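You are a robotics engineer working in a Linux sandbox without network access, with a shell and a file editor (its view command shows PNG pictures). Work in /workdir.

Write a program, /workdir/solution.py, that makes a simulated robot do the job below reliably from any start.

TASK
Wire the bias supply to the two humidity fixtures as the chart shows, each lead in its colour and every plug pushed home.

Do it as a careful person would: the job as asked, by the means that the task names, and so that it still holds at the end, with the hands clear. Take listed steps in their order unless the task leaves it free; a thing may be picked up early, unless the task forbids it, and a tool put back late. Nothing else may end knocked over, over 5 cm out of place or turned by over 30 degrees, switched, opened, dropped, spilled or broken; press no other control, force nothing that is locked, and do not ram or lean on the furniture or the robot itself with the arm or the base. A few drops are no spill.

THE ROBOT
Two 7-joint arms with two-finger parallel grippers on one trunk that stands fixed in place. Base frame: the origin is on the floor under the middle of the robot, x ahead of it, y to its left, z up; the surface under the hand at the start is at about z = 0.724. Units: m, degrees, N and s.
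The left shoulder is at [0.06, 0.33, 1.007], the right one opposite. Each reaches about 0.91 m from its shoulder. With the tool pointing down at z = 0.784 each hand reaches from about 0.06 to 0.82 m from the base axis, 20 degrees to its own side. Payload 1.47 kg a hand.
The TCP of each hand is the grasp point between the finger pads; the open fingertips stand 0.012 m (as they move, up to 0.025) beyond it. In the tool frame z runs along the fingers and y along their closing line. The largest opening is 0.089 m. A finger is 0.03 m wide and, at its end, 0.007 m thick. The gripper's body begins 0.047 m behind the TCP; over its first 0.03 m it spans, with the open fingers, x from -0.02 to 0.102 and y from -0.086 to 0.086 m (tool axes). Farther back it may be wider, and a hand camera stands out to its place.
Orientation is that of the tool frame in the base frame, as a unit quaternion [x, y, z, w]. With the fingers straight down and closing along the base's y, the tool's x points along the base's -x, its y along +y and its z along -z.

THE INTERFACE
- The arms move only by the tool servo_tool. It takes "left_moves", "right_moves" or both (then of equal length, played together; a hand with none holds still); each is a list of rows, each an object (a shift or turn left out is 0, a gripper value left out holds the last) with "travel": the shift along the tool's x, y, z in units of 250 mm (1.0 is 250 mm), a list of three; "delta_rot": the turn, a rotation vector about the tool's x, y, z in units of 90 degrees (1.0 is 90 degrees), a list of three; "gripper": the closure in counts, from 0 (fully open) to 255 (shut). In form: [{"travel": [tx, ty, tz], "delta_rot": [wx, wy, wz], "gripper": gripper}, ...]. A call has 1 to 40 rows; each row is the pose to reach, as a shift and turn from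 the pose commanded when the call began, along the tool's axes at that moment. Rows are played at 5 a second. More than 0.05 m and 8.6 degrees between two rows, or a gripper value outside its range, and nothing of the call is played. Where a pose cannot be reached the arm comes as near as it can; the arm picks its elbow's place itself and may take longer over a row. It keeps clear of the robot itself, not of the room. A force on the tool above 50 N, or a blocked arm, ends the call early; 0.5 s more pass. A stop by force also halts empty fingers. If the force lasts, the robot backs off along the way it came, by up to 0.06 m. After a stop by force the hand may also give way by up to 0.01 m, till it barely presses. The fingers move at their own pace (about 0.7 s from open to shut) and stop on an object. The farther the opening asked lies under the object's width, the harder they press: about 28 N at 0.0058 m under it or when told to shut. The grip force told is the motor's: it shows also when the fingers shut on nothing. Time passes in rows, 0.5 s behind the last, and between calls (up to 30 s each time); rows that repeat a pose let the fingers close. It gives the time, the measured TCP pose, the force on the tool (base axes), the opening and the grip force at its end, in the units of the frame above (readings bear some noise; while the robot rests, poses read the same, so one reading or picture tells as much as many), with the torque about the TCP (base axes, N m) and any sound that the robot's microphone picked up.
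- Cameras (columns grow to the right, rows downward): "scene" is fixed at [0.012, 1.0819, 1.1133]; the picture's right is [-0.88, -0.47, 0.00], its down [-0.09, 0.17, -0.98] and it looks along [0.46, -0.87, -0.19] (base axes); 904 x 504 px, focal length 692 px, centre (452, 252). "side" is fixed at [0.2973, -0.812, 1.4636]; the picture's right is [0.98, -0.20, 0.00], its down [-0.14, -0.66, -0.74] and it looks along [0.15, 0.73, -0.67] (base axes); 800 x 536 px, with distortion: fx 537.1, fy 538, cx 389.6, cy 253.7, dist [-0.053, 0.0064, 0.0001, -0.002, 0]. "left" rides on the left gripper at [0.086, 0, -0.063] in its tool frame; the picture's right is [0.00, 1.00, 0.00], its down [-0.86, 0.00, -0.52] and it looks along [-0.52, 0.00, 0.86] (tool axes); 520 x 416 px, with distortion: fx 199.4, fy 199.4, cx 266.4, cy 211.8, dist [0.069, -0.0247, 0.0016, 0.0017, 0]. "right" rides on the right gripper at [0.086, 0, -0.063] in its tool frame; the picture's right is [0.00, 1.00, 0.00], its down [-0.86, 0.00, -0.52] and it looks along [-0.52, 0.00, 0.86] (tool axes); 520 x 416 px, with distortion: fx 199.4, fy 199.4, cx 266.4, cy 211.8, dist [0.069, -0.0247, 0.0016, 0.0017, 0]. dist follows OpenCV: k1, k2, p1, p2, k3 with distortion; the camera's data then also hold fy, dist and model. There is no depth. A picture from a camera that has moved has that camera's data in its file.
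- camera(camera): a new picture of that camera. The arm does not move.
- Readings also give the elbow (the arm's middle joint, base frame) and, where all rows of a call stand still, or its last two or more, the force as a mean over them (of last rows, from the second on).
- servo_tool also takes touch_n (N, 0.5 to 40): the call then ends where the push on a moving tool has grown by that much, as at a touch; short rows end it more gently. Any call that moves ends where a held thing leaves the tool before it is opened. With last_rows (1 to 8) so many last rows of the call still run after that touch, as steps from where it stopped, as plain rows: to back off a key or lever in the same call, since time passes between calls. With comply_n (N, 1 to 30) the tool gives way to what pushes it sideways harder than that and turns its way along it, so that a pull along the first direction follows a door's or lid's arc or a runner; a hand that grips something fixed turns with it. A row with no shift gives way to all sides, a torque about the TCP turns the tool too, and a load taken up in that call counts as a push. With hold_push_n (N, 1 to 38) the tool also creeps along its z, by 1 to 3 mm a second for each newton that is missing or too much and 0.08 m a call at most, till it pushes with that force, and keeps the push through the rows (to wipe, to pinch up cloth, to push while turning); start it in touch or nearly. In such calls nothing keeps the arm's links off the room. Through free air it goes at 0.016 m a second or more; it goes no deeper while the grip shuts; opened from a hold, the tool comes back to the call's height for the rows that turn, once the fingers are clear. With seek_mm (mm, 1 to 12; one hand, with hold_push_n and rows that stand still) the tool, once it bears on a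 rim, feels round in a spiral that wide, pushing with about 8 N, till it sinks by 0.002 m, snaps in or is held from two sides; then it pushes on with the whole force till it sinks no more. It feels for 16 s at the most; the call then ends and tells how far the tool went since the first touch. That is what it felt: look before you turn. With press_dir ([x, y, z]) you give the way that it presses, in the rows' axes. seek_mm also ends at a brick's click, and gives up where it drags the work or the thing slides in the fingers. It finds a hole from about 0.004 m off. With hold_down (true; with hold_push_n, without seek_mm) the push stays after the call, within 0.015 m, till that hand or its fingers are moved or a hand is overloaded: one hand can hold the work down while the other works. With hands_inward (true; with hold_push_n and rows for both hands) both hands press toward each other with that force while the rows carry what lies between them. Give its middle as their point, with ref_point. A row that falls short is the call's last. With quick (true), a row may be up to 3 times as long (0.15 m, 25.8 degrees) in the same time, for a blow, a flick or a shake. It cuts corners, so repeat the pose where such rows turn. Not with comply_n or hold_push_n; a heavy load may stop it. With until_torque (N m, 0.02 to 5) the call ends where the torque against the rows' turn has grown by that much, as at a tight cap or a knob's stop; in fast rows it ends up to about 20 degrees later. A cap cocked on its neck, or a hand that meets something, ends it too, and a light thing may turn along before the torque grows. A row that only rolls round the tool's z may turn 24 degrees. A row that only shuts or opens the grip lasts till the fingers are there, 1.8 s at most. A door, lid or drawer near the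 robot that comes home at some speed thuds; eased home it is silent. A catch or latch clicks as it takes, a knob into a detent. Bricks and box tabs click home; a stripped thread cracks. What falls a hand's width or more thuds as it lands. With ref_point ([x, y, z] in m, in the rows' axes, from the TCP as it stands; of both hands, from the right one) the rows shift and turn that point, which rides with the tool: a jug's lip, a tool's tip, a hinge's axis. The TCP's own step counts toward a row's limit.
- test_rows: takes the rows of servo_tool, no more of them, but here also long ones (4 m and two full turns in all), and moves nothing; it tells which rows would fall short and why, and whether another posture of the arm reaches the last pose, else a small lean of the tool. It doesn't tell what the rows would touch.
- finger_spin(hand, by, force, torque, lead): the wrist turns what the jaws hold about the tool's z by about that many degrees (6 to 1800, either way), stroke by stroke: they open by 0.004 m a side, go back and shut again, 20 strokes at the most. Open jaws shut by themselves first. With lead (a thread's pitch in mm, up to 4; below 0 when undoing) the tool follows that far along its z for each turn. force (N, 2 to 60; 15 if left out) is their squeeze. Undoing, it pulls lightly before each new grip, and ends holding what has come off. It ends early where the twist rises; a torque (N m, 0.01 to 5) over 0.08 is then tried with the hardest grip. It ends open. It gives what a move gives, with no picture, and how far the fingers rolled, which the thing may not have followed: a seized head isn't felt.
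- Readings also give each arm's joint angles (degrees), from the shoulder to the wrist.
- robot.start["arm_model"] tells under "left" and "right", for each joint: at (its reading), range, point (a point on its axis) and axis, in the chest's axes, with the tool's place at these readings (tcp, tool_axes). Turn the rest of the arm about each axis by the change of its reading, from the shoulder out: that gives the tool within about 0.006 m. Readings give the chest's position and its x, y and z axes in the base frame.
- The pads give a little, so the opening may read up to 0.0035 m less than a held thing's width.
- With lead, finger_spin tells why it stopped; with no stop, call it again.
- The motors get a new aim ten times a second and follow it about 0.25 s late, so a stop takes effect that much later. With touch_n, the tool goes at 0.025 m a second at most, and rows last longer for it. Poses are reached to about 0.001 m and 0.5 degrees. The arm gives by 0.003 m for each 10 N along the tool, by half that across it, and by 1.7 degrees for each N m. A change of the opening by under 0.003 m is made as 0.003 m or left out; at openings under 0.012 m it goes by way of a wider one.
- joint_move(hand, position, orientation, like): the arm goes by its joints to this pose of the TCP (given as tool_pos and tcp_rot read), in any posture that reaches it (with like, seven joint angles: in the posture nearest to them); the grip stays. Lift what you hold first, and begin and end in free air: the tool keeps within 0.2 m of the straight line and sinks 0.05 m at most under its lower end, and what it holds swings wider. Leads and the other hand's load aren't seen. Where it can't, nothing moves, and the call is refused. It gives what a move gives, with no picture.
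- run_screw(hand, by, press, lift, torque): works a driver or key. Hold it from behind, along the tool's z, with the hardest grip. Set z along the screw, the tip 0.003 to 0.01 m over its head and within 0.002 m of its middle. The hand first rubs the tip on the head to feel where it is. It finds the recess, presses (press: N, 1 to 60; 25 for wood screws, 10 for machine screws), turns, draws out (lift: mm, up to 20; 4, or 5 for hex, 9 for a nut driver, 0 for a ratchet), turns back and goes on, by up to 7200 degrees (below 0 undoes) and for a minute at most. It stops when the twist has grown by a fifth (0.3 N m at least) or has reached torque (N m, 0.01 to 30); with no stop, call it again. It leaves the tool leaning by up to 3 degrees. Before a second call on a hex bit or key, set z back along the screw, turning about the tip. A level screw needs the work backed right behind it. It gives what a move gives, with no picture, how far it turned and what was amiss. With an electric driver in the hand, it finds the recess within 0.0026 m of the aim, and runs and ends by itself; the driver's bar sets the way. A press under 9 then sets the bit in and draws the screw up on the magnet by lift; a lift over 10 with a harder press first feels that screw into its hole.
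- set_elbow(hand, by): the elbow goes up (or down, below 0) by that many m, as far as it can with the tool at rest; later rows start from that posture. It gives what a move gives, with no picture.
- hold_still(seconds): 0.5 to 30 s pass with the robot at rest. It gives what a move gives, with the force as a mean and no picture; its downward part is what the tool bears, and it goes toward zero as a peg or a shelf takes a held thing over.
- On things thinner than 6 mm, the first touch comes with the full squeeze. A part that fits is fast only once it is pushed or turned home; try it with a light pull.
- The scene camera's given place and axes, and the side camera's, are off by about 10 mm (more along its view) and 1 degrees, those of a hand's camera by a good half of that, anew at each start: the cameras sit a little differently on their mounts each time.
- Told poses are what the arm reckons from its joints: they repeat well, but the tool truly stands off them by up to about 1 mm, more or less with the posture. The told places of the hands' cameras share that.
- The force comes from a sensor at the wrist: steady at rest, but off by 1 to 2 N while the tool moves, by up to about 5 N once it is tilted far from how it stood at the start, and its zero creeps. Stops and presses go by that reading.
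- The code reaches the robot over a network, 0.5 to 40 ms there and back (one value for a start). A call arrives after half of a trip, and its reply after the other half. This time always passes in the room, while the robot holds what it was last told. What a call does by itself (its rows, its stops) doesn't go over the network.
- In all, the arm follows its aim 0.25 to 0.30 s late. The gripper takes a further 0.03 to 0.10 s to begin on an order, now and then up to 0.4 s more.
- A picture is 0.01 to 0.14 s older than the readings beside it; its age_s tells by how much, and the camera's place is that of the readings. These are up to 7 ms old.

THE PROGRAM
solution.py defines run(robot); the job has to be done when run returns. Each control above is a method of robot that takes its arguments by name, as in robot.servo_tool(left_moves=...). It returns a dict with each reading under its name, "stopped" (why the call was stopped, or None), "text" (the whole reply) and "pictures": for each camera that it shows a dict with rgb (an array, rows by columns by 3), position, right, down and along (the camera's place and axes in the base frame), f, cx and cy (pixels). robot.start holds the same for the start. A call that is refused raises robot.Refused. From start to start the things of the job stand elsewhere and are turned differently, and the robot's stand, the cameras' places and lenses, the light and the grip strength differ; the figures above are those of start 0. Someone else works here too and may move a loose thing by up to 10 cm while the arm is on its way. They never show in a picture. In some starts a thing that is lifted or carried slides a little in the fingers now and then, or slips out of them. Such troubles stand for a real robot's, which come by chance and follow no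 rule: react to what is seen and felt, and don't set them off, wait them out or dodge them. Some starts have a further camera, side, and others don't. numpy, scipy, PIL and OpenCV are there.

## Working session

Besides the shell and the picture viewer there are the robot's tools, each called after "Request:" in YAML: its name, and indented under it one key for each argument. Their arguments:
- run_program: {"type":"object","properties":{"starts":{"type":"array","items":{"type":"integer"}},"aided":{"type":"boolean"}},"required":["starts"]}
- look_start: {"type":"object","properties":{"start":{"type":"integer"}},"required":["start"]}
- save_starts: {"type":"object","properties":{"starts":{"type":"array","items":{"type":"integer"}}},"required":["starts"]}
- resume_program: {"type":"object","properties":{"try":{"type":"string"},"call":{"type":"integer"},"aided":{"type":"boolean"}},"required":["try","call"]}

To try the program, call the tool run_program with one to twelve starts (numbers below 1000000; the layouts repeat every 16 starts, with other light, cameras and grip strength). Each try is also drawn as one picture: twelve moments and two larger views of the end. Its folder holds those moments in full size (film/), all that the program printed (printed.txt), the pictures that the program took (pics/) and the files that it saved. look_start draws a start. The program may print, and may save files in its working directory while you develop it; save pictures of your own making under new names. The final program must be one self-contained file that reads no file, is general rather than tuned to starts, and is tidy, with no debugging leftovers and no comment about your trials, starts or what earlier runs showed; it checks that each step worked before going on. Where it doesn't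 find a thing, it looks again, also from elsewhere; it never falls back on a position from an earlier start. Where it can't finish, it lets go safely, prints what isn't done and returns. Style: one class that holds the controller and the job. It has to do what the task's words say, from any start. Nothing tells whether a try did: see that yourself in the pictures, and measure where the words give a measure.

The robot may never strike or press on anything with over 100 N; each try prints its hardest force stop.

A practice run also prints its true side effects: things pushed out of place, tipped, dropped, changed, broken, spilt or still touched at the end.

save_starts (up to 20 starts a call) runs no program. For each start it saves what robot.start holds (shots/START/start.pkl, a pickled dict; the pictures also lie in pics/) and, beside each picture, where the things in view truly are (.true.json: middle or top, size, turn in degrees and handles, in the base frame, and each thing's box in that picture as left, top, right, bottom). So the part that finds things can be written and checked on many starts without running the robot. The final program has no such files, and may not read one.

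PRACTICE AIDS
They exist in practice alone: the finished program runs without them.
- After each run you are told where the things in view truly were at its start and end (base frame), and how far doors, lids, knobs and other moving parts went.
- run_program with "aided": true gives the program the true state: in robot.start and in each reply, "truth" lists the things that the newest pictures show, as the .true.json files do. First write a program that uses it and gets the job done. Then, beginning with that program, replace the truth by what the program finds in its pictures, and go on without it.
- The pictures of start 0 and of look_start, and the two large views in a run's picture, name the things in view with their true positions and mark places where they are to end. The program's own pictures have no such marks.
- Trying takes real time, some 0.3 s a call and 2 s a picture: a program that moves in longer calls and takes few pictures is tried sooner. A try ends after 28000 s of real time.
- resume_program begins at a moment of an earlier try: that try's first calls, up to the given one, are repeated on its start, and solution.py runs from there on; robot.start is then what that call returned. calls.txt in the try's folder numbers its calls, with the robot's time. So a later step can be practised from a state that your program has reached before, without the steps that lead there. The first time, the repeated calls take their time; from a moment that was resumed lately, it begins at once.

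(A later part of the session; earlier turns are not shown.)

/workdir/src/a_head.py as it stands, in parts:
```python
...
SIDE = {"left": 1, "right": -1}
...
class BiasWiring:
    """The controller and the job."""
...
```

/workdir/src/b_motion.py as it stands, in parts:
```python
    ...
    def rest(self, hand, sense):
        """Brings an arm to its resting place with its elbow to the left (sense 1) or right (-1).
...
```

```bash
cd /workdir && cat src/g_job.py
```

```text
    # ------------------------------------------------------------------ the job

    def jack_margin(self, hand, sense, lean, plug):
        pose = pose_at((-0.02, JACK_Y[plug.jack]), FINGERTIP + JACK_Z, pitch=lean)
        return self.reach_margin(hand, sense, pose)

    def can_reach(self, plug, xy):
        """Whether one hold could take a plug from a spot to its jack."""
        return any(self.jack_margin(*stance, lean, plug) > 0
                   and self.reach_margin(*stance, grasp_at(xy, plug.yaw, lean)) > 0
                   for lean, stance in product(LEANS, STANCES))

    def choose_hand(self, plug):
        """The hand, elbow sense and lean that best reach a plug and then its jack."""
        def merit(choice):
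            hand, sense, lean = choice
            arm = self.arms[hand]
            at_plug = self.reach_margin(hand, sense, grasp_at(plug.xy, plug.yaw, lean))
            at_jack = self.jack_margin(hand, sense, lean, plug)
            return (100 * min(at_plug, 0) + 20 * np.clip(at_jack, -4, 0) - 2 * lean
                    + 1.5 * np.clip(min(at_plug, at_jack), 0, 8) + 6 * (sense == SIDE[hand])
                    + 4 * (sense == arm.sense) + 3 * (not arm.resting))

        return max(((*stance, lean) for stance, lean in product(STANCES, LEANS)), key=merit)

    def hand_for(self, plug):
        """Readies the best hand for a plug; gives that hand and its lean."""
        hand, sense, lean = self.choose_hand(plug)
        self.take_hand(hand, sense)
        return hand, lean

    def find_again(self, plug):
        """Looks for a loose plug from the hand that is to take it; gives the top view.

        A trapped plug is looked at from farther back, to see its cord beyond the wiring.
        """
        spot = x, y = plug.xy
        search = [(0.0, y), (-0.22, y), (-0.1, y + 0.16), (-0.1, y - 0.16), (x, y + 0.04)]
        for _ in range(len(search) + 3):
            hand, _ = self.hand_for(plug)
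            top = self.observe(hand, (spot[0] - 0.04 * self.trapped(plug), spot[1]))
            if not plug.in_view and search:
                spot = search.pop(0)
            elif plug.in_view and (np.linalg.norm(plug.xy - spot) > 0.06
                                   or self.choose_hand(plug)[0] != hand):
                spot = plug.xy
            else:
                break
        return top

    def advance(self, top, plug):
        """Takes the next step with a loose plug: frees it, or takes it and plugs it in."""
        mate, hold = plug.mate, plug.xy - HOLD * heading(plug.yaw)
        hand, sense, lean = self.choose_hand(plug)
        cord = self.trace_cord(top, plug)
        clutter = self.clutter(top, plug, cord)
        upon, between, beside = (self.crowding(top, clutter, hold, plug.yaw, across=width)
                                 for width in (3, 12, 20))
        blocked = (not plug.in_view or not self.hand_fits(hold, plug.yaw)
                   or self.reach_margin(hand, sense, grasp_at(plug.xy, plug.yaw, lean)) < -3)
        hindered = blocked or between > 8 or beside > 150 or plug.balked or self.trapped(plug)
        tangled = not plug.in_view or plug.failures > 2 or beside > 600 and len(plug.holds) > 1
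        can_hoist = mate.home and plug.hoists < 2
        plug.balked = False
        if hindered and len(plug.holds) < PULLS + plug.failures and not (tangled and can_hoist):
            plan = self.plan_pull(top, clutter, plug, cord)
            if plan:
                self.pull(plug, plan)
                return
        if can_hoist and (blocked or upon > 8 or tangled):
            plug.holds, plug.failures, plug.hoists = [], 0, plug.hoists + 1
            self.hoist(mate)
            return
        plug.failures += 1
        if blocked or upon > 8 and not mate.home and plug.failures < 3:
            return
        self.take_hand(hand, sense)
        grasp = self.pick(hand, plug, lean, beside > 8)
        if grasp is None:
            plug.balked = beside > 8 or plug.failures > 1
            return
        covered = self.crowding(top, clutter, plug.xy, plug.yaw, (0, 30), 9) > 8
        if between > 8 or covered or self.under_wiring(plug.xy, 0.02) or self.trapped(mate):
            plug.wary = mate.wary = True
        self.connect(hand, plug, grasp, 0.03 * covered)
        if plug.home:
            mate.holds, mate.failures = [], 0

    def next_end(self, lead):
        """The end of a lead to see to next; wired first, it shouldn't cover or drag the other."""
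        def cost(end):
            x, y = end.mate.xy
            spread = (JACK_Y[end.jack] - y) * np.sign(end.mate.jack - end.jack)
            awkward = abs(spread - 0.08) if spread > 0.08 or x < -0.15 else 1 - spread
            urgent = self.trapped(end) and len(end.holds) < PULLS
            return end.failures, -1 - end.xy[0] if urgent else awkward

        return min((end for end in lead if not end.home), key=cost, default=None)

    def wire_lead(self, lead):
        for plug in lead:
            plug.holds, plug.failures, plug.hoists, plug.balked = [], 0, 0, False
        for _ in range(30):
            plug = self.next_end(lead)
            if plug is None or plug.failures > 4:
                return
            top = self.find_again(plug)
            if self.next_end(lead) is not plug:
                plug = plug.mate
                top = self.find_again(plug)
            self.advance(top, plug)

    def hindrance(self, lead):
        """How much wiring a lead now would upset the others.

        Its bow would cover their plugs; and of two leads that overlap, the right one lies on top.
        """
        def side(plug):
            return plug.xy[1] + plug.mate.xy[1]

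        lanes = np.vstack([lane(plug) for plug in lead])
        return sum(in_bow(lead[0], other.xy) * (0.6 if self.under_wiring(other.xy) else 1)
                   + 10 * (side(other) < side(lead[0]) and cdist(lanes, lane(other)).min() < 0.012)
                   for other in self.others(lead[0]))

    def seated(self, top, plug):
        """Whether a plug shows at its jack, with the rear of its body where it should be."""
        along = np.arange(-0.036, -0.014, 0.00025)
        spots = plug.xy + grid(along, 0.001 * np.arange(-7, 8)).reshape(-1, len(along), 2)
        width = self.sample(top, top.cover[plug.colour], spots).sum(0)
        rear = along[ndimage.gaussian_filter1d(width, 6, order=1).argmax()]
        parallax = 0.007 * (plug.xy[0] - top.eye[0]) / top.eye[2]
        return self.filled(top, plug) > 0.25 and abs(rear + parallax - BODY_REAR) < 0.0013

    def inspect(self):
        """Looks along the panels and sees to any plug that doesn't look home."""
        doubtful = []
        for hand in sorted(SIDE, key=lambda name: self.arms[name].resting):
            self.take_hand(hand, SIDE[hand])
            for y in SIDE[hand] * np.array([0.072, 0.265]):
                self.travel(hand, self.within_reach(hand, pose_at((-0.02, y), VIEW_Z, pitch=5)))
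                top = self.top_view(self.look(hand), JACK_Z)
                doubtful += [plug for plug in self.plugs if plug.home
                             and abs(plug.xy[1] - y) < 0.07 and not self.seated(top, plug)]
        for plug in doubtful:
            self.press_home(plug)

    def let_go(self):
        """Lays down whatever the hands hold and takes them clear."""
        for hand, arm in self.arms.items():
            if 0.001 < self.gap(hand) < 0.016:
                spot = pose_at((min(arm.aim[0], -0.1), arm.aim[1]), arm.aim[2], arm.aim[3])
                self.move(hand, spot, pose_at(spot, FINGERTIP + 0.005, spot[3]), touch_n=5)
                self.grip(hand, OPEN_GAP)
            if arm.sense:
                self.park(hand)

    def attempt(self, step, *details):
        """Runs a step of the job; where the robot refuses a move, lets go and gives None."""
        try:
            return step(*details)
        except self.robot.Refused as refusal:
            print(f"A move was refused: {refusal}")
        with suppress(self.robot.Refused):
            self.let_go()
        return None

    def prepare(self):
        """Finds the jacks with both hands and then the plugs; tells whether all were found."""
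        for hand in SIDE:
            self.rest(hand, SIDE[hand])
        for hand in SIDE:
            if self.arms[hand].jacks is None and not self.calibrate(hand):
                return False
        return self.survey()

    def wire(self):
        """Does the job; gives a list of what is not done."""
        if not any(self.attempt(self.prepare) for _ in range(2)):
            return ["all of the wiring, as the jacks or the plugs were not found"]
        for _ in range(3):
            leads = [(plug, plug.mate) for plug in self.plugs[::2]]
            while leads:
                first = np.argmin([self.hindrance(lead) for lead in leads])
                self.attempt(self.wire_lead, leads.pop(first))
            self.attempt(self.inspect)
            if all(plug.home for plug in self.plugs):
                break
        return [f"the {plug.colour} plug for jack {JACKS[plug.jack]}"
                for plug in self.plugs if not plug.home]

    def run(self):
        for item in self.wire():
            print(f"Not done: {item}.")
        self.attempt(self.let_go)
```

View /workdir/runs/023_start1024/film.png

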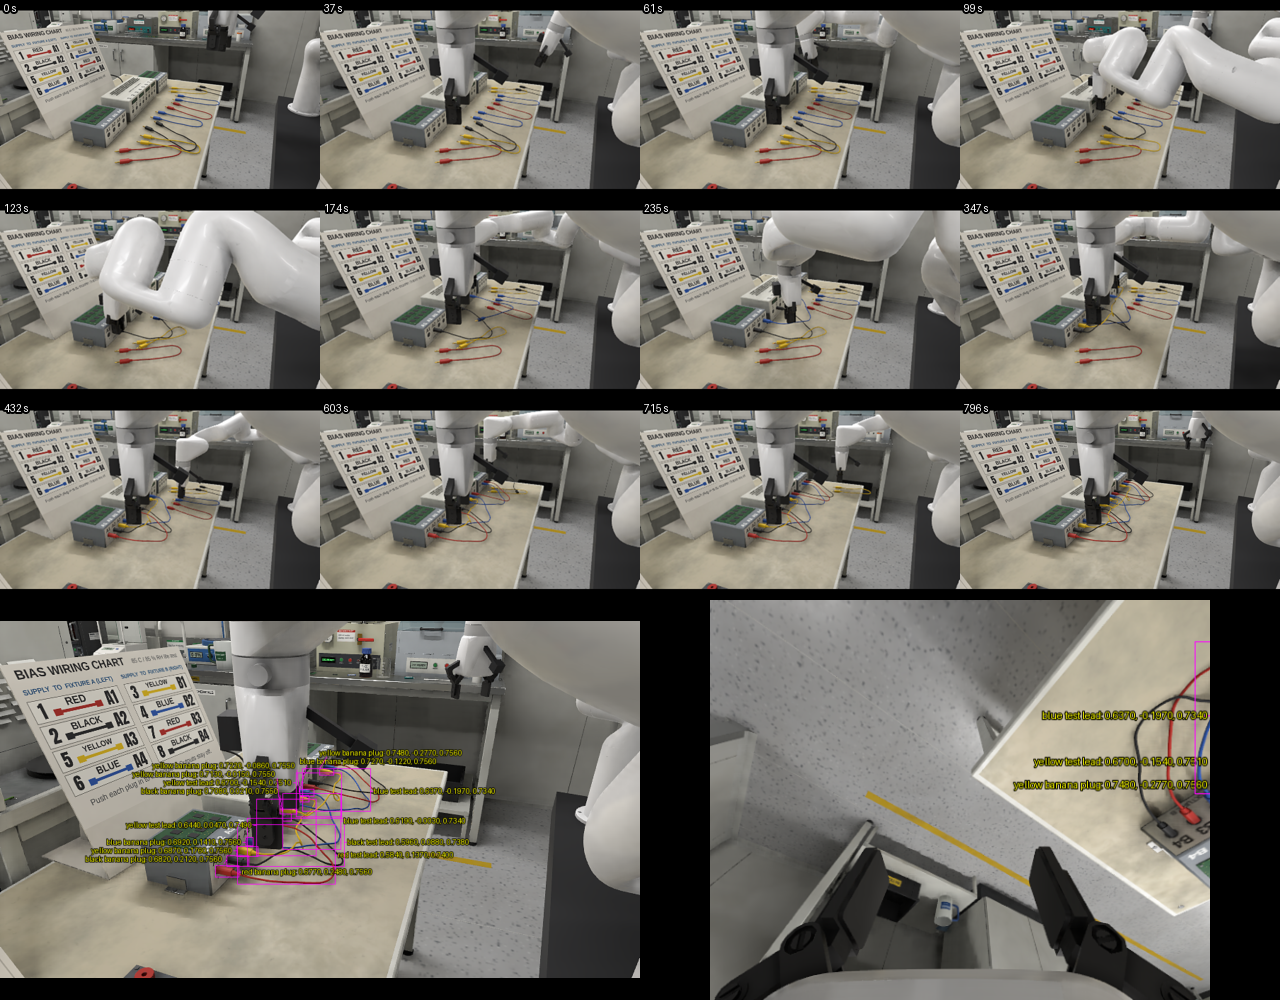

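```bash
cd /workdir && cat src/a_head.py && cat src/b_motion.py
```

```text
"""Wires the bias supply to the two humidity fixtures with eight banana leads.

The work is planned in the bench frame: its origin is on the bench top under the middle of the
row of jacks, x points into the panels, y to the left and z up. A hand's pose is
(x, y, z, yaw, pitch, roll) in m and degrees; with all angles 0 the fingers point down and a
held plug points along x.
"""
from contextlib import suppress
from itertools import product
from types import SimpleNamespace

import cv2
import numpy as np
from scipy import ndimage
from scipy.optimize import least_squares
from scipy.spatial.distance import cdist
from scipy.spatial.transform import Rotation

# The chart: supply output, lead colour, fixture jack.
CHART = [("1", "red", "A1"), ("2", "black", "A2"), ("5", "yellow", "A3"), ("6", "blue", "A4"),
         ("3", "yellow", "B1"), ("4", "blue", "B2"), ("7", "red", "B3"), ("8", "black", "B4")]
COLOURS = ("red", "yellow", "blue", "black")

# The instruments: their jacks from left to right, and the box that each belongs to.
JACKS = "A1 A2 A3 A4 1 2 3 4 5 6 7 8 B1 B2 B3 B4".split()
PITCH = 0.036
JACK_Y = np.r_[0.319 - PITCH * np.arange(4), 0.126 - PITCH * np.arange(8),
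               -0.211 - PITCH * np.arange(4)]
JACK_Z = 0.042
JACK_BOX = np.repeat([0, 1, 2], [4, 8, 4])

# The leads: how red, yellow and blue differ from the bench top's colour, and a plug's measures
# along its axis from its middle.
TINTS = np.array([(0.56, 0.21, 0.23), (0.46, 0.40, 0.14), (0.19, 0.27, 0.54)]) - 1 / 3
LIGHTS = np.array([0.42, 0.85, 0.55])
PLUG_Z = 0.006
BODY_REAR = -0.0162
PIN_TIP = 0.028
PIN_LENGTH = 0.016
# How a plug looks from above: weight, whether brass, and places along and across it in mm.
PLUG_PATTERN = [(1.0, False, range(-15, 12, 2), (-5, -3.7, 0, 3.7, 5)),  # body
                (0.2, False, range(-26, -16, 2), (-2, 0, 2)),  # boot
                (0.2, False, range(-44, -28, 2), (0,)),  # cord
                (0.25, True, range(15, 27, 2), (0,)),  # pin
                (-0.5, False, range(-15, 12, 2), (-8, 8)),  # beside the body
                (-0.5, False, (14, 16, 19), (-5, -4, 4, 5)),  # beside the pin
                (-0.15, False, range(-32, -21, 2), (-6, 6)),  # beside the boot
                (-0.2, False, range(31, 44, 2), (0,))]  # beyond the pin
PLUG_SCORE = 0.7
SURE_SCORE = 0.95
CORD_LENGTH = 0.37
CORD_STEP = 0.004

# The robot.
SIDE = {"left": 1, "right": -1}
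OTHER = {"left": "right", "right": "left"}
STANCES = list(product(SIDE, (1, -1)))
SHOULDER = np.array([0.06, 0.33, 1.007])
DOWN = Rotation.from_quat([0, 1, 0, 0])
FULL_GAP = 0.0888
REST_SPOT = {"left": (0.478, 0.367), "right": (0.424, -0.54)}
REST_BEARING = {"left": 5.0, "right": -30.0}
REST_JOINTS = np.array([-90.0, 49.0, 109.0, 125.0, -46.0, 80.0, -128.0])
NEAREST = 0.22
HANDS_APART = 0.19
# By distance from the shoulder: how far the hand turns against the sense of its elbow.
TURN_LIMIT = ((0.3, 0.4, 0.5, 0.6, 0.7), (42, 38, 32, 23, 10))
HAND_OUTLINE = np.array([(0.02, 0.07), (0.02, -0.07), (-0.11, 0.04), (-0.11, -0.04)])
FINGERTIP = 0.025
WRIST = 0.247
# How far the aim has to lead the tool's pose for each newton of push along x.
GIVE = np.array([0.0005, 0.0, 0.00017, 0.0, 0.05, 0.0])
AHEAD, UP = np.eye(6)[[0, 2]]

# The handling: the opening round a plug, how far behind its middle it is held, and TCP heights.
OPEN_GAP = 0.021
HOLD = 0.008
CLEAR_Z = 0.115
VIEW_Z = 0.15
CARRY_Z = 0.13
HOIST_Z = 0.46
# How far a carried plug keeps from its mate, so that the cord clears the bench but stays slack.
TETHER = 0.24
PULLS = 3
FIRM_PUSH = 22
MOST_PUSH = 43
# By how many degrees the hand may lean back on a plug, to reach a jack that is far away.
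LEANS = (0, 4, 8, 12, 16)
# Tries at a jack: how many mm to aim off it, to the arm's own side and up, and the hand's tilt.
INSERT_TRIES = ((0, 0, 0), (0.5, 3, 8), (1, -3.5, -4), (2, 0, 0), (-2, 0, 0))


def heading(yaw):
    """The level unit vector at a yaw in degrees."""
    return np.array([np.cos(np.radians(yaw)), np.sin(np.radians(yaw))])


def wrap(angle):
    """An angle in degrees, brought into [-180, 180)."""
    return (angle + 180.0) % 360.0 - 180.0


def ramp(value, none, full):
    return np.clip((value - none) / (full - none), 0.0, 1.0)


def grid(along, across):
    return np.reshape(np.meshgrid(along, across), (2, -1)).T


def place(points, xy, yaw):
    """Points given along and across a heading from a spot, as bench points."""
    return xy + points @ np.array([heading(yaw), heading(yaw + 90)])


def on_bench(xy):
    """Whether a point is on the free part of the bench top."""
    return -0.34 < xy[0] < (-0.012 if abs(xy[1]) < 0.35 else 0.08) and -0.45 < xy[1] < 0.52


def lane(plug):
    """Points along a loose plug and the straight run of cord behind it."""
    return place(grid(np.arange(-0.2, 0.03, 0.005), (0,)), plug.xy, plug.yaw)


def in_bow(plug, xy):
    """Whether a point lies within the bow that a plug's lead makes once it is wired."""
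    ends = JACK_Y[[plug.jack, plug.mate.jack]]
    half = np.ptp(ends) / 2
    depth = 0.05 + 0.9 * np.sqrt((CORD_LENGTH / 2) ** 2 - half ** 2)
    return np.hypot(xy[0] / depth, (xy[1] - ends.mean()) / (half + 0.03)) < 1


def attitude(pose):
    """The rotation of the tool frame at a pose."""
    return Rotation.from_euler("ZYX", [pose[3], -pose[4], pose[5]], degrees=True) * DOWN


def pose_at(xy, z, yaw=0.0, pitch=0.0, roll=0.0):
    return np.array([xy[0], xy[1], z, yaw, pitch, roll], float)


def grasp_at(xy, yaw, lean):
    """The pose that has the fingertips on the bench on either side of a plug."""
    back = HOLD + 0.0003 * lean
    return pose_at(xy - back * heading(yaw), FINGERTIP + 0.0002 * lean, yaw, lean)


class BiasWiring:
    """The controller and the job."""

    def __init__(self, robot):
        self.robot = robot
        self.reply = robot.start
        self.arms = {hand: SimpleNamespace(origin=np.zeros(3), yaw=0.0, mount=np.zeros(6),
                                           jacks=None, sense=0, aim=np.zeros(6), resting=False)
                     for hand in SIDE}
        self.plugs = []
        for hand in SIDE:
            self.arms[hand].aim = self.measured(hand)

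    # ------------------------------------------------------------------ moving

    def to_base(self, hand, pose):
        arm = self.arms[hand]
        turn = Rotation.from_euler("z", arm.yaw, degrees=True)
        return np.r_[arm.origin + turn.apply(pose[:3]), pose[3] + arm.yaw, pose[4:]]

    def to_bench(self, hand, pose):
        arm = self.arms[hand]
        turn = Rotation.from_euler("z", -arm.yaw, degrees=True)
        return np.r_[turn.apply(pose[:3] - arm.origin), pose[3] - arm.yaw, pose[4:]]

    def set_frame(self, hand, origin, yaw):
        """Places the bench frame as this arm reckons it."""
        arm = self.arms[hand]
        aim = self.to_base(hand, arm.aim)
        arm.origin, arm.yaw = np.array(origin), yaw
        arm.aim = self.to_bench(hand, aim)

    def measured(self, hand):
        turn = Rotation.from_quat(self.reply[hand + "_tcp_rot"]) * DOWN.inv()
        yaw, pitch, roll = turn.as_euler("ZYX", degrees=True)
        pose = self.to_bench(hand, np.r_[self.reply[hand + "_tool_pos"], yaw, -pitch, roll])
        near = self.arms[hand].aim[3]
        pose[3] = near + wrap(pose[3] - near)
        return pose

    def force(self, hand):
        turn = Rotation.from_euler("z", -self.arms[hand].yaw, degrees=True)
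        return turn.apply(self.reply[hand + "_force"])

    def gap(self, hand):
        return self.reply[hand + "_finger_gap"]

    def heard(self, sound):
        return sound in str(self.reply.get("heard"))

    def move(self, hand, *poses, gap=None, step=0.04, loaded=False, **options):
        """Takes a hand straight through the poses; tells whether it got there unstopped.

        `gap` is the opening to take, above the work if the way leads there. `loaded` marks a move
        that ends in contact, where the measured pose says nothing about the commanded one.
        """
        arm = self.arms[hand]
        arm.resting, path = False, [arm.aim]
        for pose in poses:
            start, change = path[-1], pose - path[-1]
            count = max(np.linalg.norm(change[:3]) / step, np.abs(change[3:]).sum() / 8.0, 1)
            count = int(np.ceil(count))
            path += [start + change * k / count for k in range(1, count + 1)]
        for first in range(1, len(path), 40):
            part = path[first:first + 40]
            back = attitude(arm.aim).inv()
            rows = [{"travel": (back.apply(pose[:3] - arm.aim[:3]) / 0.25).tolist(),
                     "delta_rot": ((back * attitude(pose)).as_rotvec(degrees=True) / 90).tolist()}
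                    for pose in part]
            if gap is not None:
                clear = np.argmax([pose[2] > CLEAR_Z - 0.005 for pose in part])
                rows[clear]["gripper"] = int(round(255 * (1 - gap / FULL_GAP)))
            self.reply = self.robot.servo_tool(**{hand + "_moves": rows}, **options)
            now = self.measured(hand)
            miss = now - part[-1]
            far = np.linalg.norm(miss[:3]) > 0.003 or np.abs(miss[3:]).max() > 1.0
            if self.reply["stopped"] or far and "out of reach" in self.reply["text"]:
                arm.aim = now
                return False
            arm.aim = part[-1] + miss * (0.0 if loaded else 1.0 if far else 0.3)
        return True

    @staticmethod
    def rest_pose(hand, sense):
        return pose_at(REST_SPOT[hand], 0.96, REST_BEARING[hand] + 15 * sense)

    def rest(self, hand, sense):
        """Brings an arm to its resting place with its elbow to the left (sense 1) or right (-1).

        The last joint's end stop lies near the working direction, so the elbow's side decides
        which way the hand can turn freely.
        """
        arm, side, bearing = self.arms[hand], SIDE[hand], REST_BEARING[hand]
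        pose = self.rest_pose(hand, sense)
        like = REST_JOINTS.copy()
        like[::2] *= side * sense
        like[0] -= side * bearing
        self.reply = self.robot.joint_move(hand=hand, position=pose[:3].tolist(),
                                           orientation=attitude(pose).as_quat().tolist(),
                                           like=like.tolist())
        arm.aim = self.to_bench(hand, pose)
        arm.sense, arm.resting = sense, True

    def stretch(self, hand, pose):
        """The wrist's bearing and distance from its shoulder, and the most that can be."""
        wrist = np.r_[pose[:3] - attitude(pose).apply([0, 0, WRIST]), pose[3:]]
        x, y, z = self.to_base(hand, wrist)[:3] - SHOULDER * [1, SIDE[hand], 1]
        bearing = np.degrees(np.arctan2(y, x)) - self.arms[hand].yaw
        return bearing, np.hypot(x, y), 0.066 + np.sqrt(0.645 ** 2 - z ** 2)

    def reach_margin(self, hand, sense, pose, leeway=6):
        """How far a pose lies within an arm's reach, in degrees of turn or the like.

        `leeway` is by how many degrees the pose's yaw may go beyond an easy one.
        """
        bearing, radius, farthest = self.stretch(hand, pose)
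        turn = sense * (pose[3] - bearing)
        apart = np.linalg.norm(self.to_base(hand, pose)[:2] - REST_SPOT[OTHER[hand]])
        room = min(farthest - radius, radius - NEAREST, apart - HANDS_APART)
        return min(turn + leeway + np.interp(radius, *TURN_LIMIT), 240 - turn, 400 * room)

    def within_reach(self, hand, pose):
        """The nearest pose that the arm takes with ease."""
        bearing, radius, farthest = self.stretch(hand, pose)
        sense, easy = self.arms[hand].sense, np.clip(radius, NEAREST, farthest)
        turn = max(sense * (pose[3] - bearing), -np.interp(easy, *TURN_LIMIT))
        xy = pose[:2] + (easy - radius) * heading(bearing)
        return pose_at(xy, pose[2], bearing + sense * turn, *pose[4:])

    def withdraw(self, hand):
        """Lifts an empty hand out of the cords by feel, slackening any that clings to it."""
        arm = self.arms[hand]
        if arm.aim[2] > CLEAR_Z - 0.005:
            return
        for _ in range(5):
            if self.move(hand, arm.aim + max(CLEAR_Z - arm.aim[2], 0.02) * UP, touch_n=5):
                return
            drag = self.force(hand)[:2] + [2, 0]
            shift = 0.03 * drag / max(np.linalg.norm(drag), 1)
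            shift[0] = min(shift[0], max(-0.06 - arm.aim[0], 0))
            self.move(hand, arm.aim + pose_at(shift, 0), touch_n=5)

    def travel(self, hand, pose, gap=FULL_GAP):
        """Takes an empty hand to a pose, over the instruments and the cords."""
        self.withdraw(hand)
        way = [pose + (CLEAR_Z - pose[2]) * UP] if pose[2] < CLEAR_Z - 0.005 else []
        return self.move(hand, *way, pose, gap=gap)

    def park(self, hand):
        arm = self.arms[hand]
        if not arm.resting:
            self.travel(hand, self.to_bench(hand, self.rest_pose(hand, arm.sense)))
            self.rest(hand, arm.sense)

    def take_hand(self, hand, sense):
        """Makes this the working hand, with the other one out of its way."""
        self.park(OTHER[hand])
        if self.arms[hand].sense != sense:
            self.park(hand)
            self.rest(hand, sense)
```

```bash
cd /workdir && head -8 runs/023_start1024/calls.txt && cat > insp.py <<'EOF'
import sys, glob, os
import numpy as np
from PIL import Image, ImageDraw
run = sys.argv[1]
dirs = sorted(glob.glob(f'runs/{run}_start*'), key=lambda d: int(d.split('start')[1]))
for part in range(0, len(dirs), 4):
    rows = []
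    for d in dirs[part:part+4]:
        pics = sorted(glob.glob(d + '/pics/*.png'), key=lambda p: int(os.path.basename(p).split('_')[0]))
        pics = [p for p in pics if 'left' in p or 'right' in p][-4:]
        ims = []
        for p in pics:
            im = Image.open(p).convert('RGB').rotate(180).crop((110, 130, 400, 330))
            im = im.resize((435, 300), Image.LANCZOS)
            ImageDraw.Draw(im).text((2, 2), d.split('start')[1] + ' ' + os.path.basename(p), fill=(0, 255, 0))
            ims.append(np.array(im))
        rows.append(np.hstack(ims))
    Image.fromarray(np.vstack(rows)).save(f'insp_{run}_{part//4}.png')
EOF
python insp.py 023; ls insp_023*
```

```text
1 3.8 s joint_move
2 4.5 s joint_move
3 8.9 s joint_move
4 11.2 s servo_tool
5 12.2 s hold_still
6 12.2 s camera
7 13.8 s servo_tool
8 14.8 s hold_still
insp_023_0.png
insp_023_1.png
insp_023_2.png
```

View /workdir/insp_023_0.png

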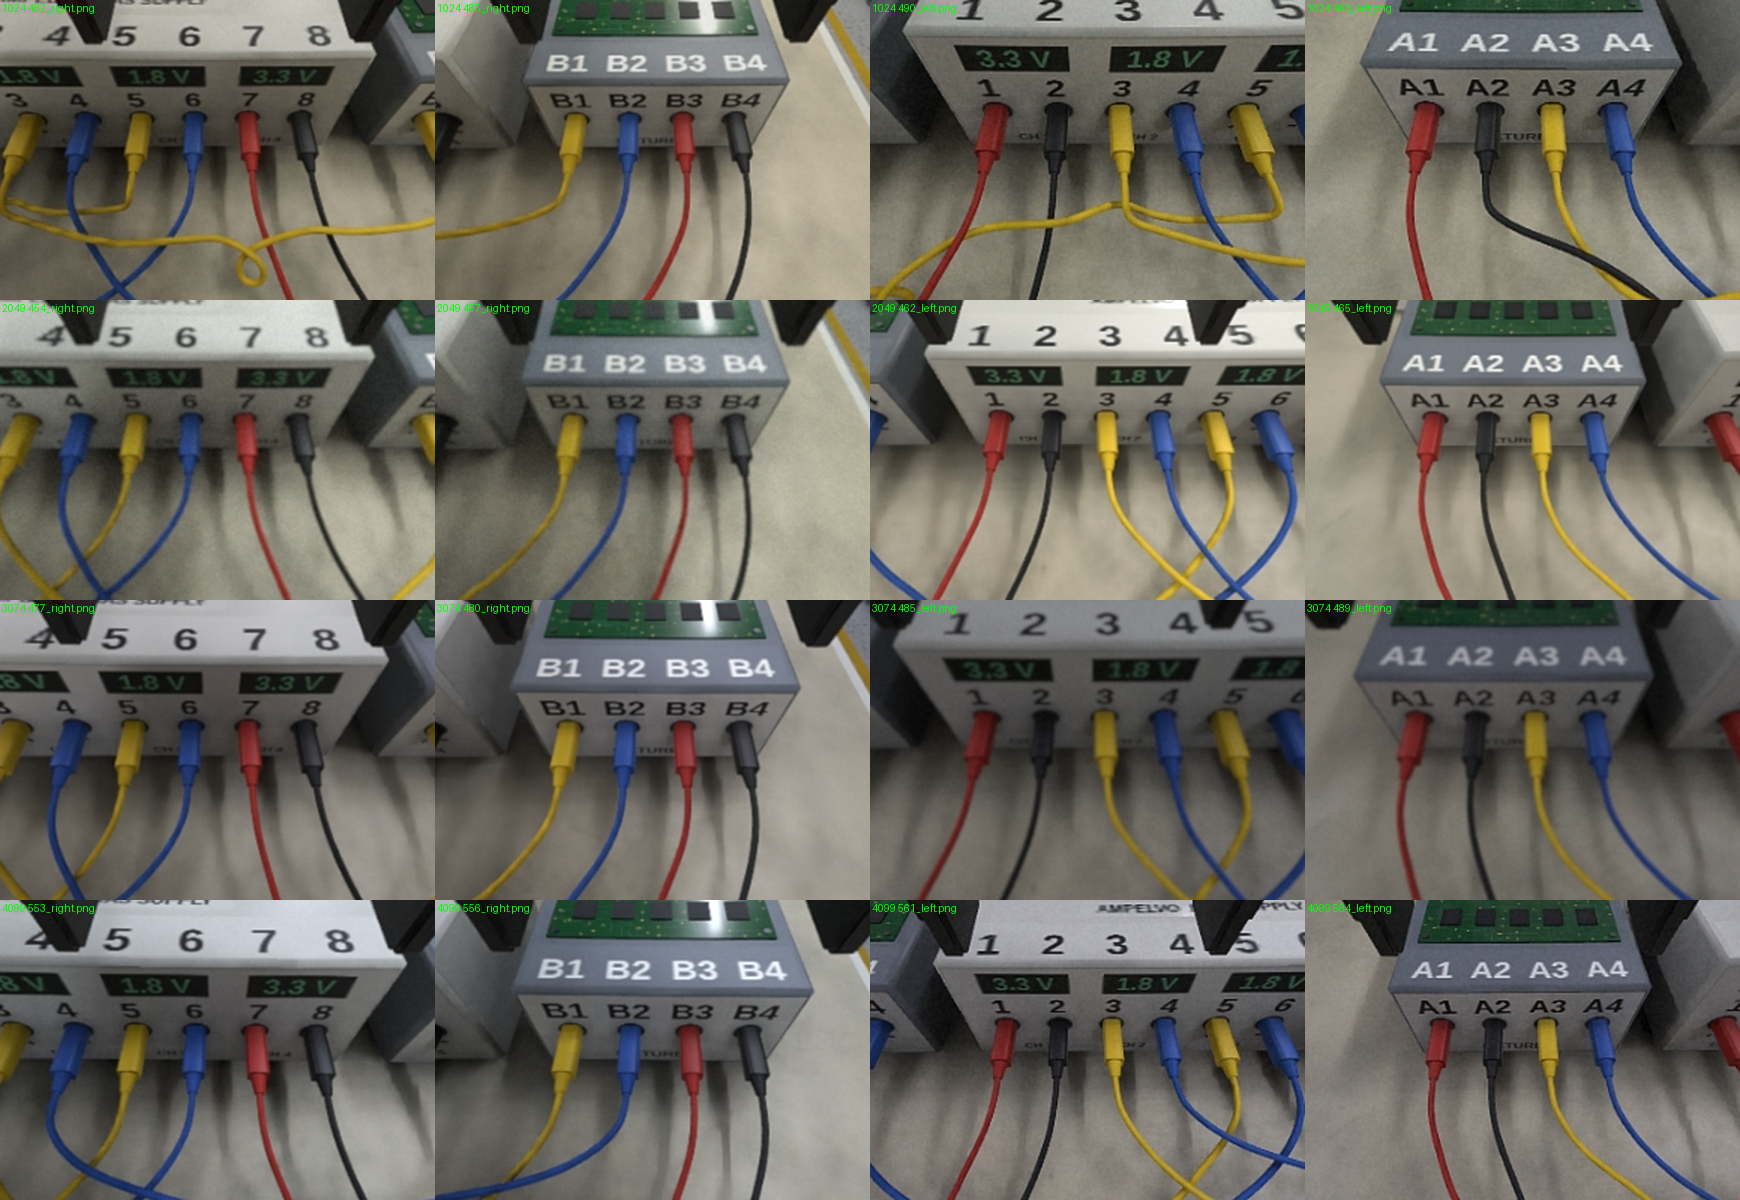

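View /workdir/insp_023_1.png

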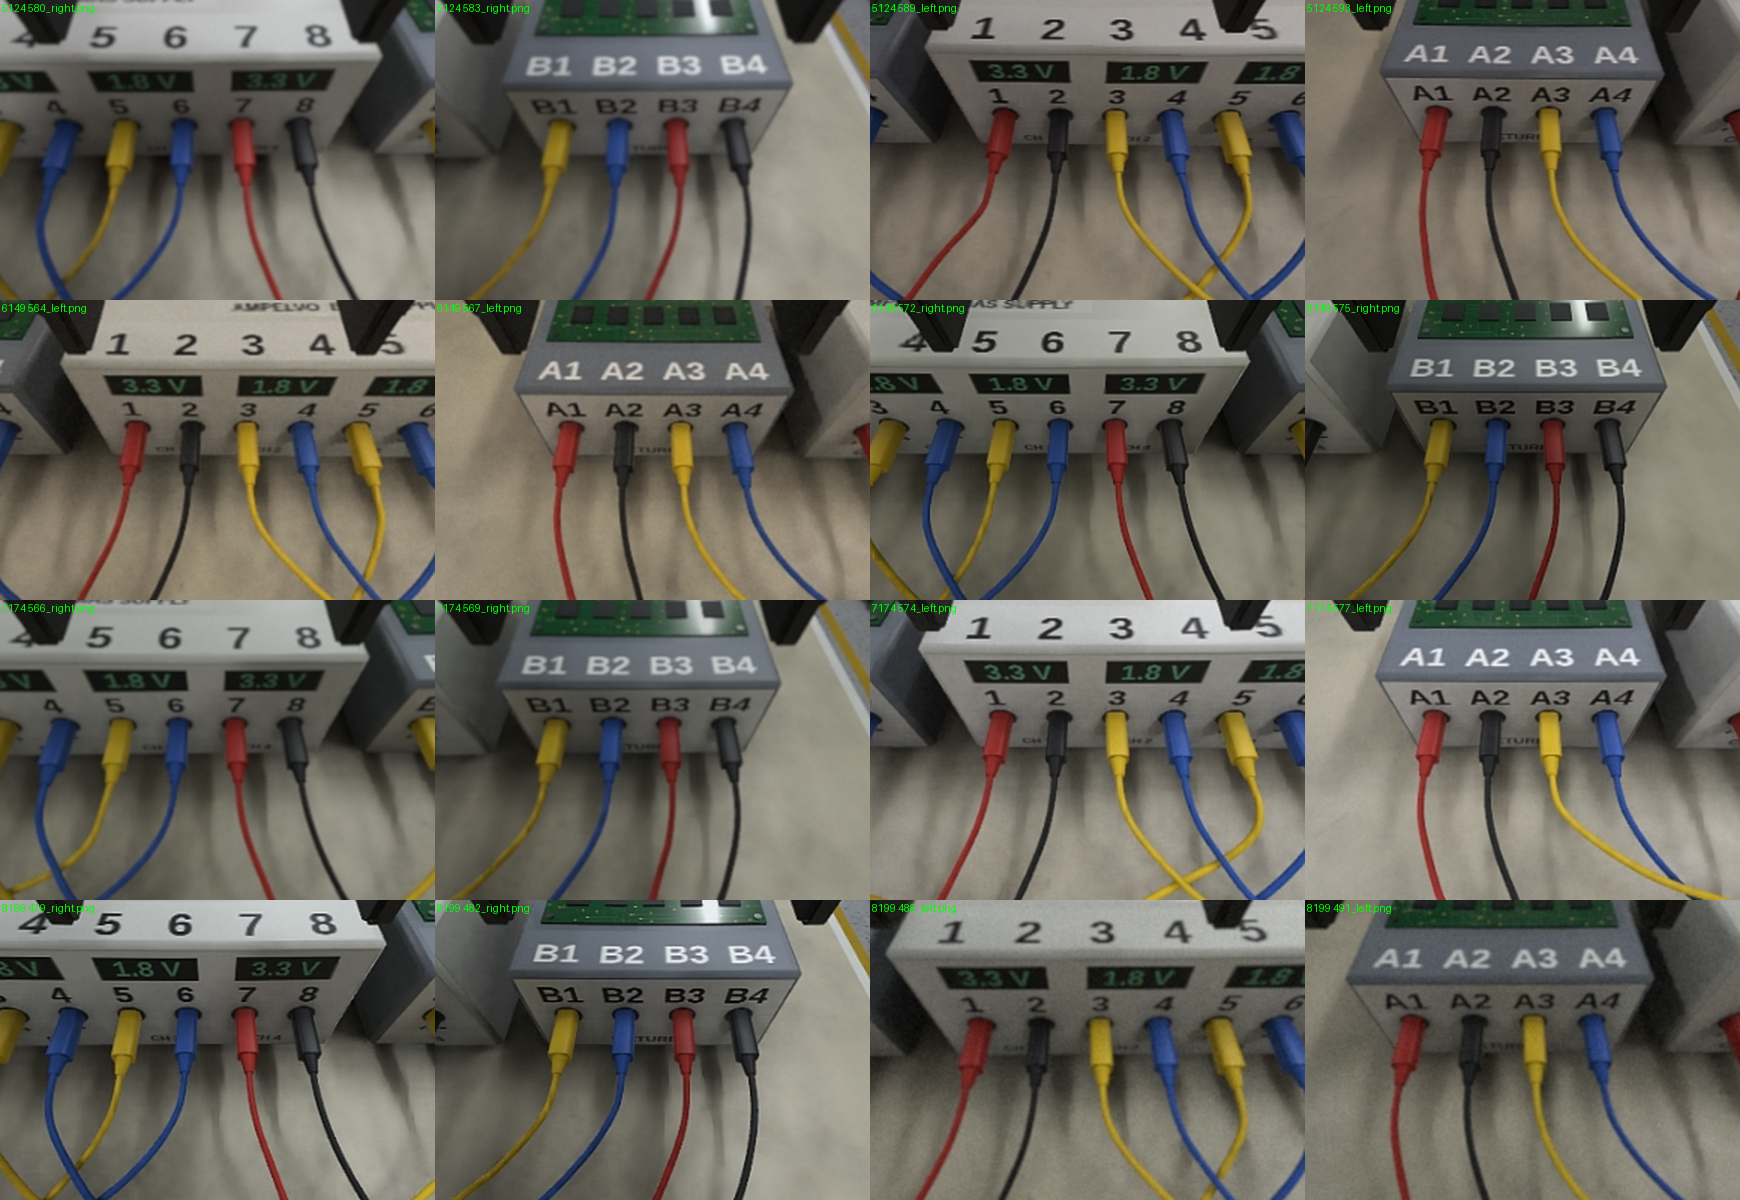

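View /workdir/insp_023_2.png

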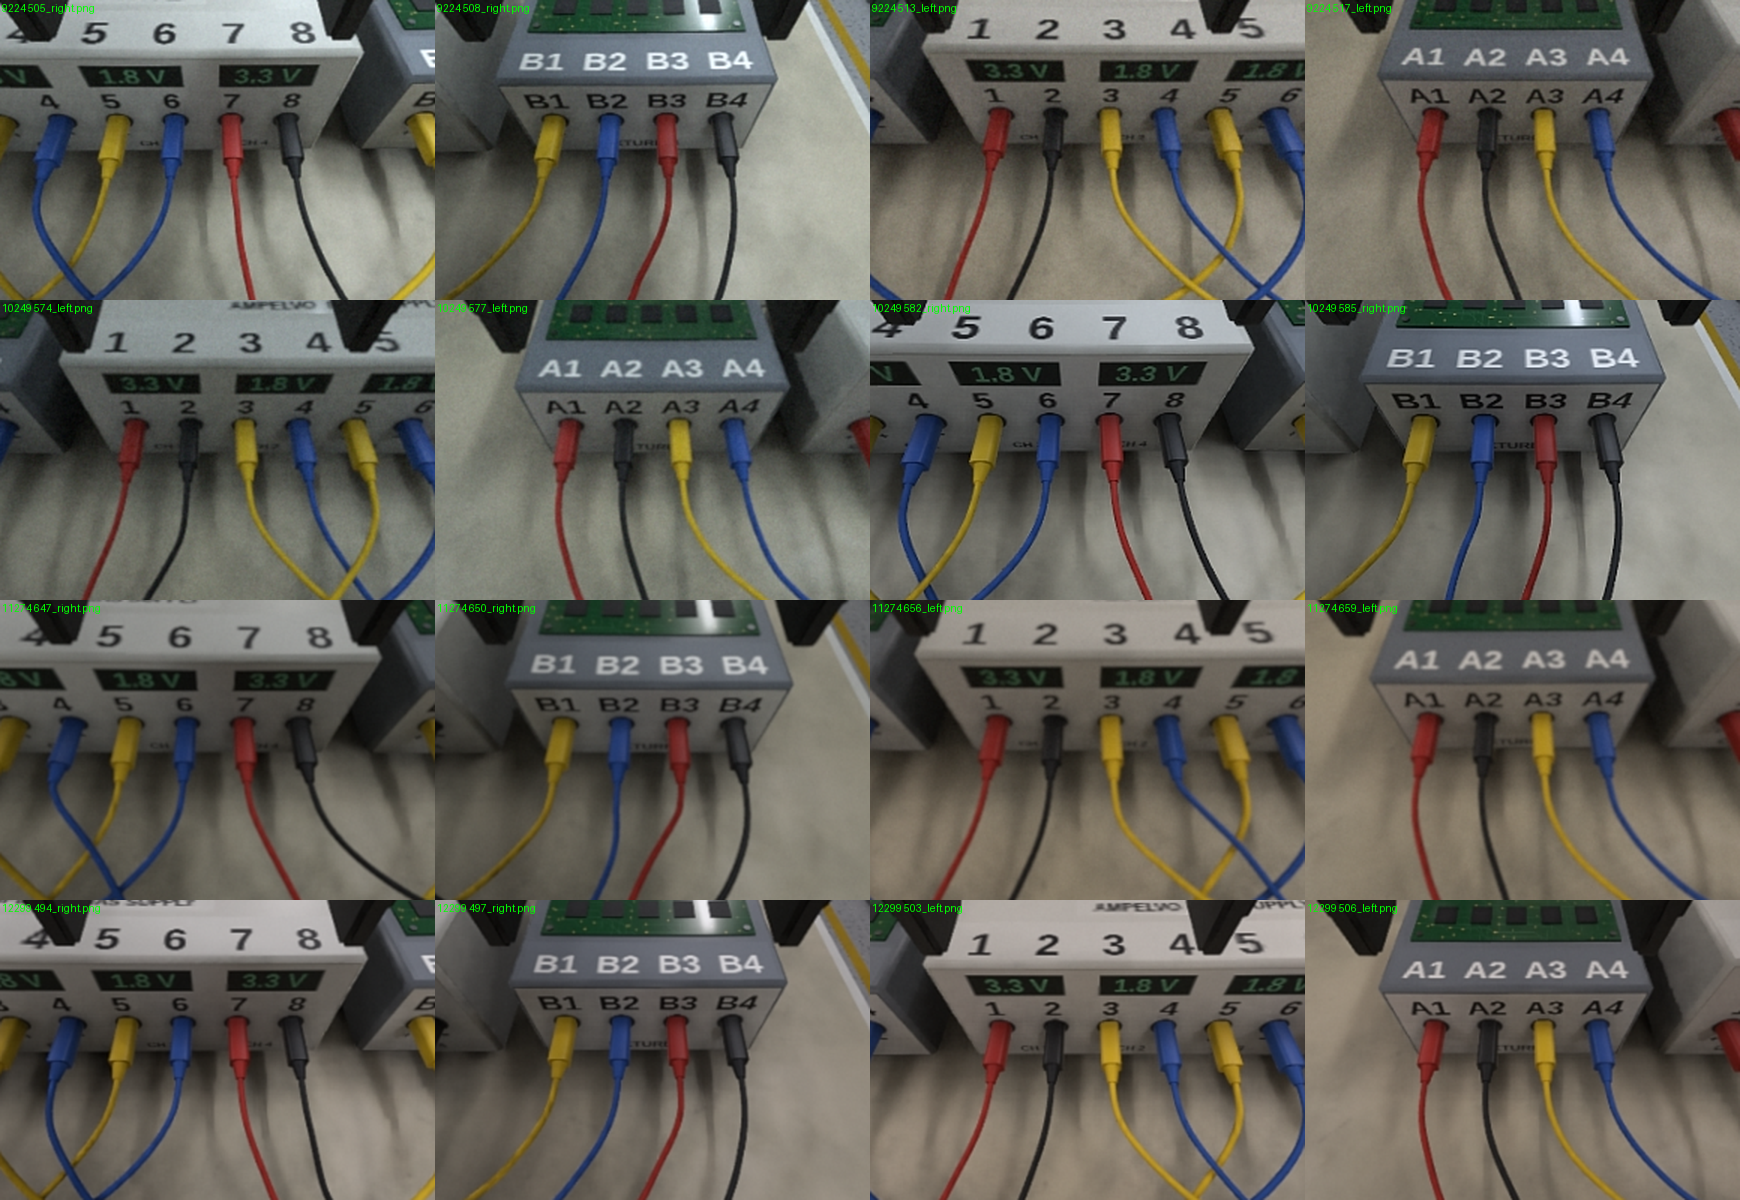

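```bash
cd /workdir && cat final.sh build.sh && cat src/a_head.py src/b_motion.py > solution.py && cat >> solution.py <<'EOF'


def run(robot):
    job = BiasWiring(robot)
    s = robot.start
    job.rest("left", 1)
    for rep in range(12):
        out = []
        for k in range(6):
            try:
                job.rest("right", -1)
                out.append("ok")
                break
            except robot.Refused as e:
                out.append("refused")
        print(rep, out, job.reply["time"], np.round(job.reply["right_joint angles"]))
        for k in range(6):
            try:
                robot.joint_move(hand="right", position=s["right_tool_pos"], orientation=s["right_tcp_rot"], like=s["right_joint angles"])
                break
            except robot.Refused as e:
                print("  back refused", e)
    job.rest("right", -1)
    for hand in SIDE:
        out = []
        for rep in range(16):
            try:
                job.rest(hand, -job.arms[hand].sense)
                out.append("ok")
            except robot.Refused as e:
                out.append("refused")
        print(hand, out)
EOF
```

```text
cd /workdir; { cat src/[a-z]_*.py; printf '\n\ndef run(robot):\n    BiasWiring(robot).run()\n'; } > solution.py; python -m py_compile solution.py
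cd /workdir; cat src/[a-z]_*.py src/dev_base.py src/dev_job.py > solution.py; python -m pyflakes solution.py 2>/dev/null; python -m py_compile solution.py
```

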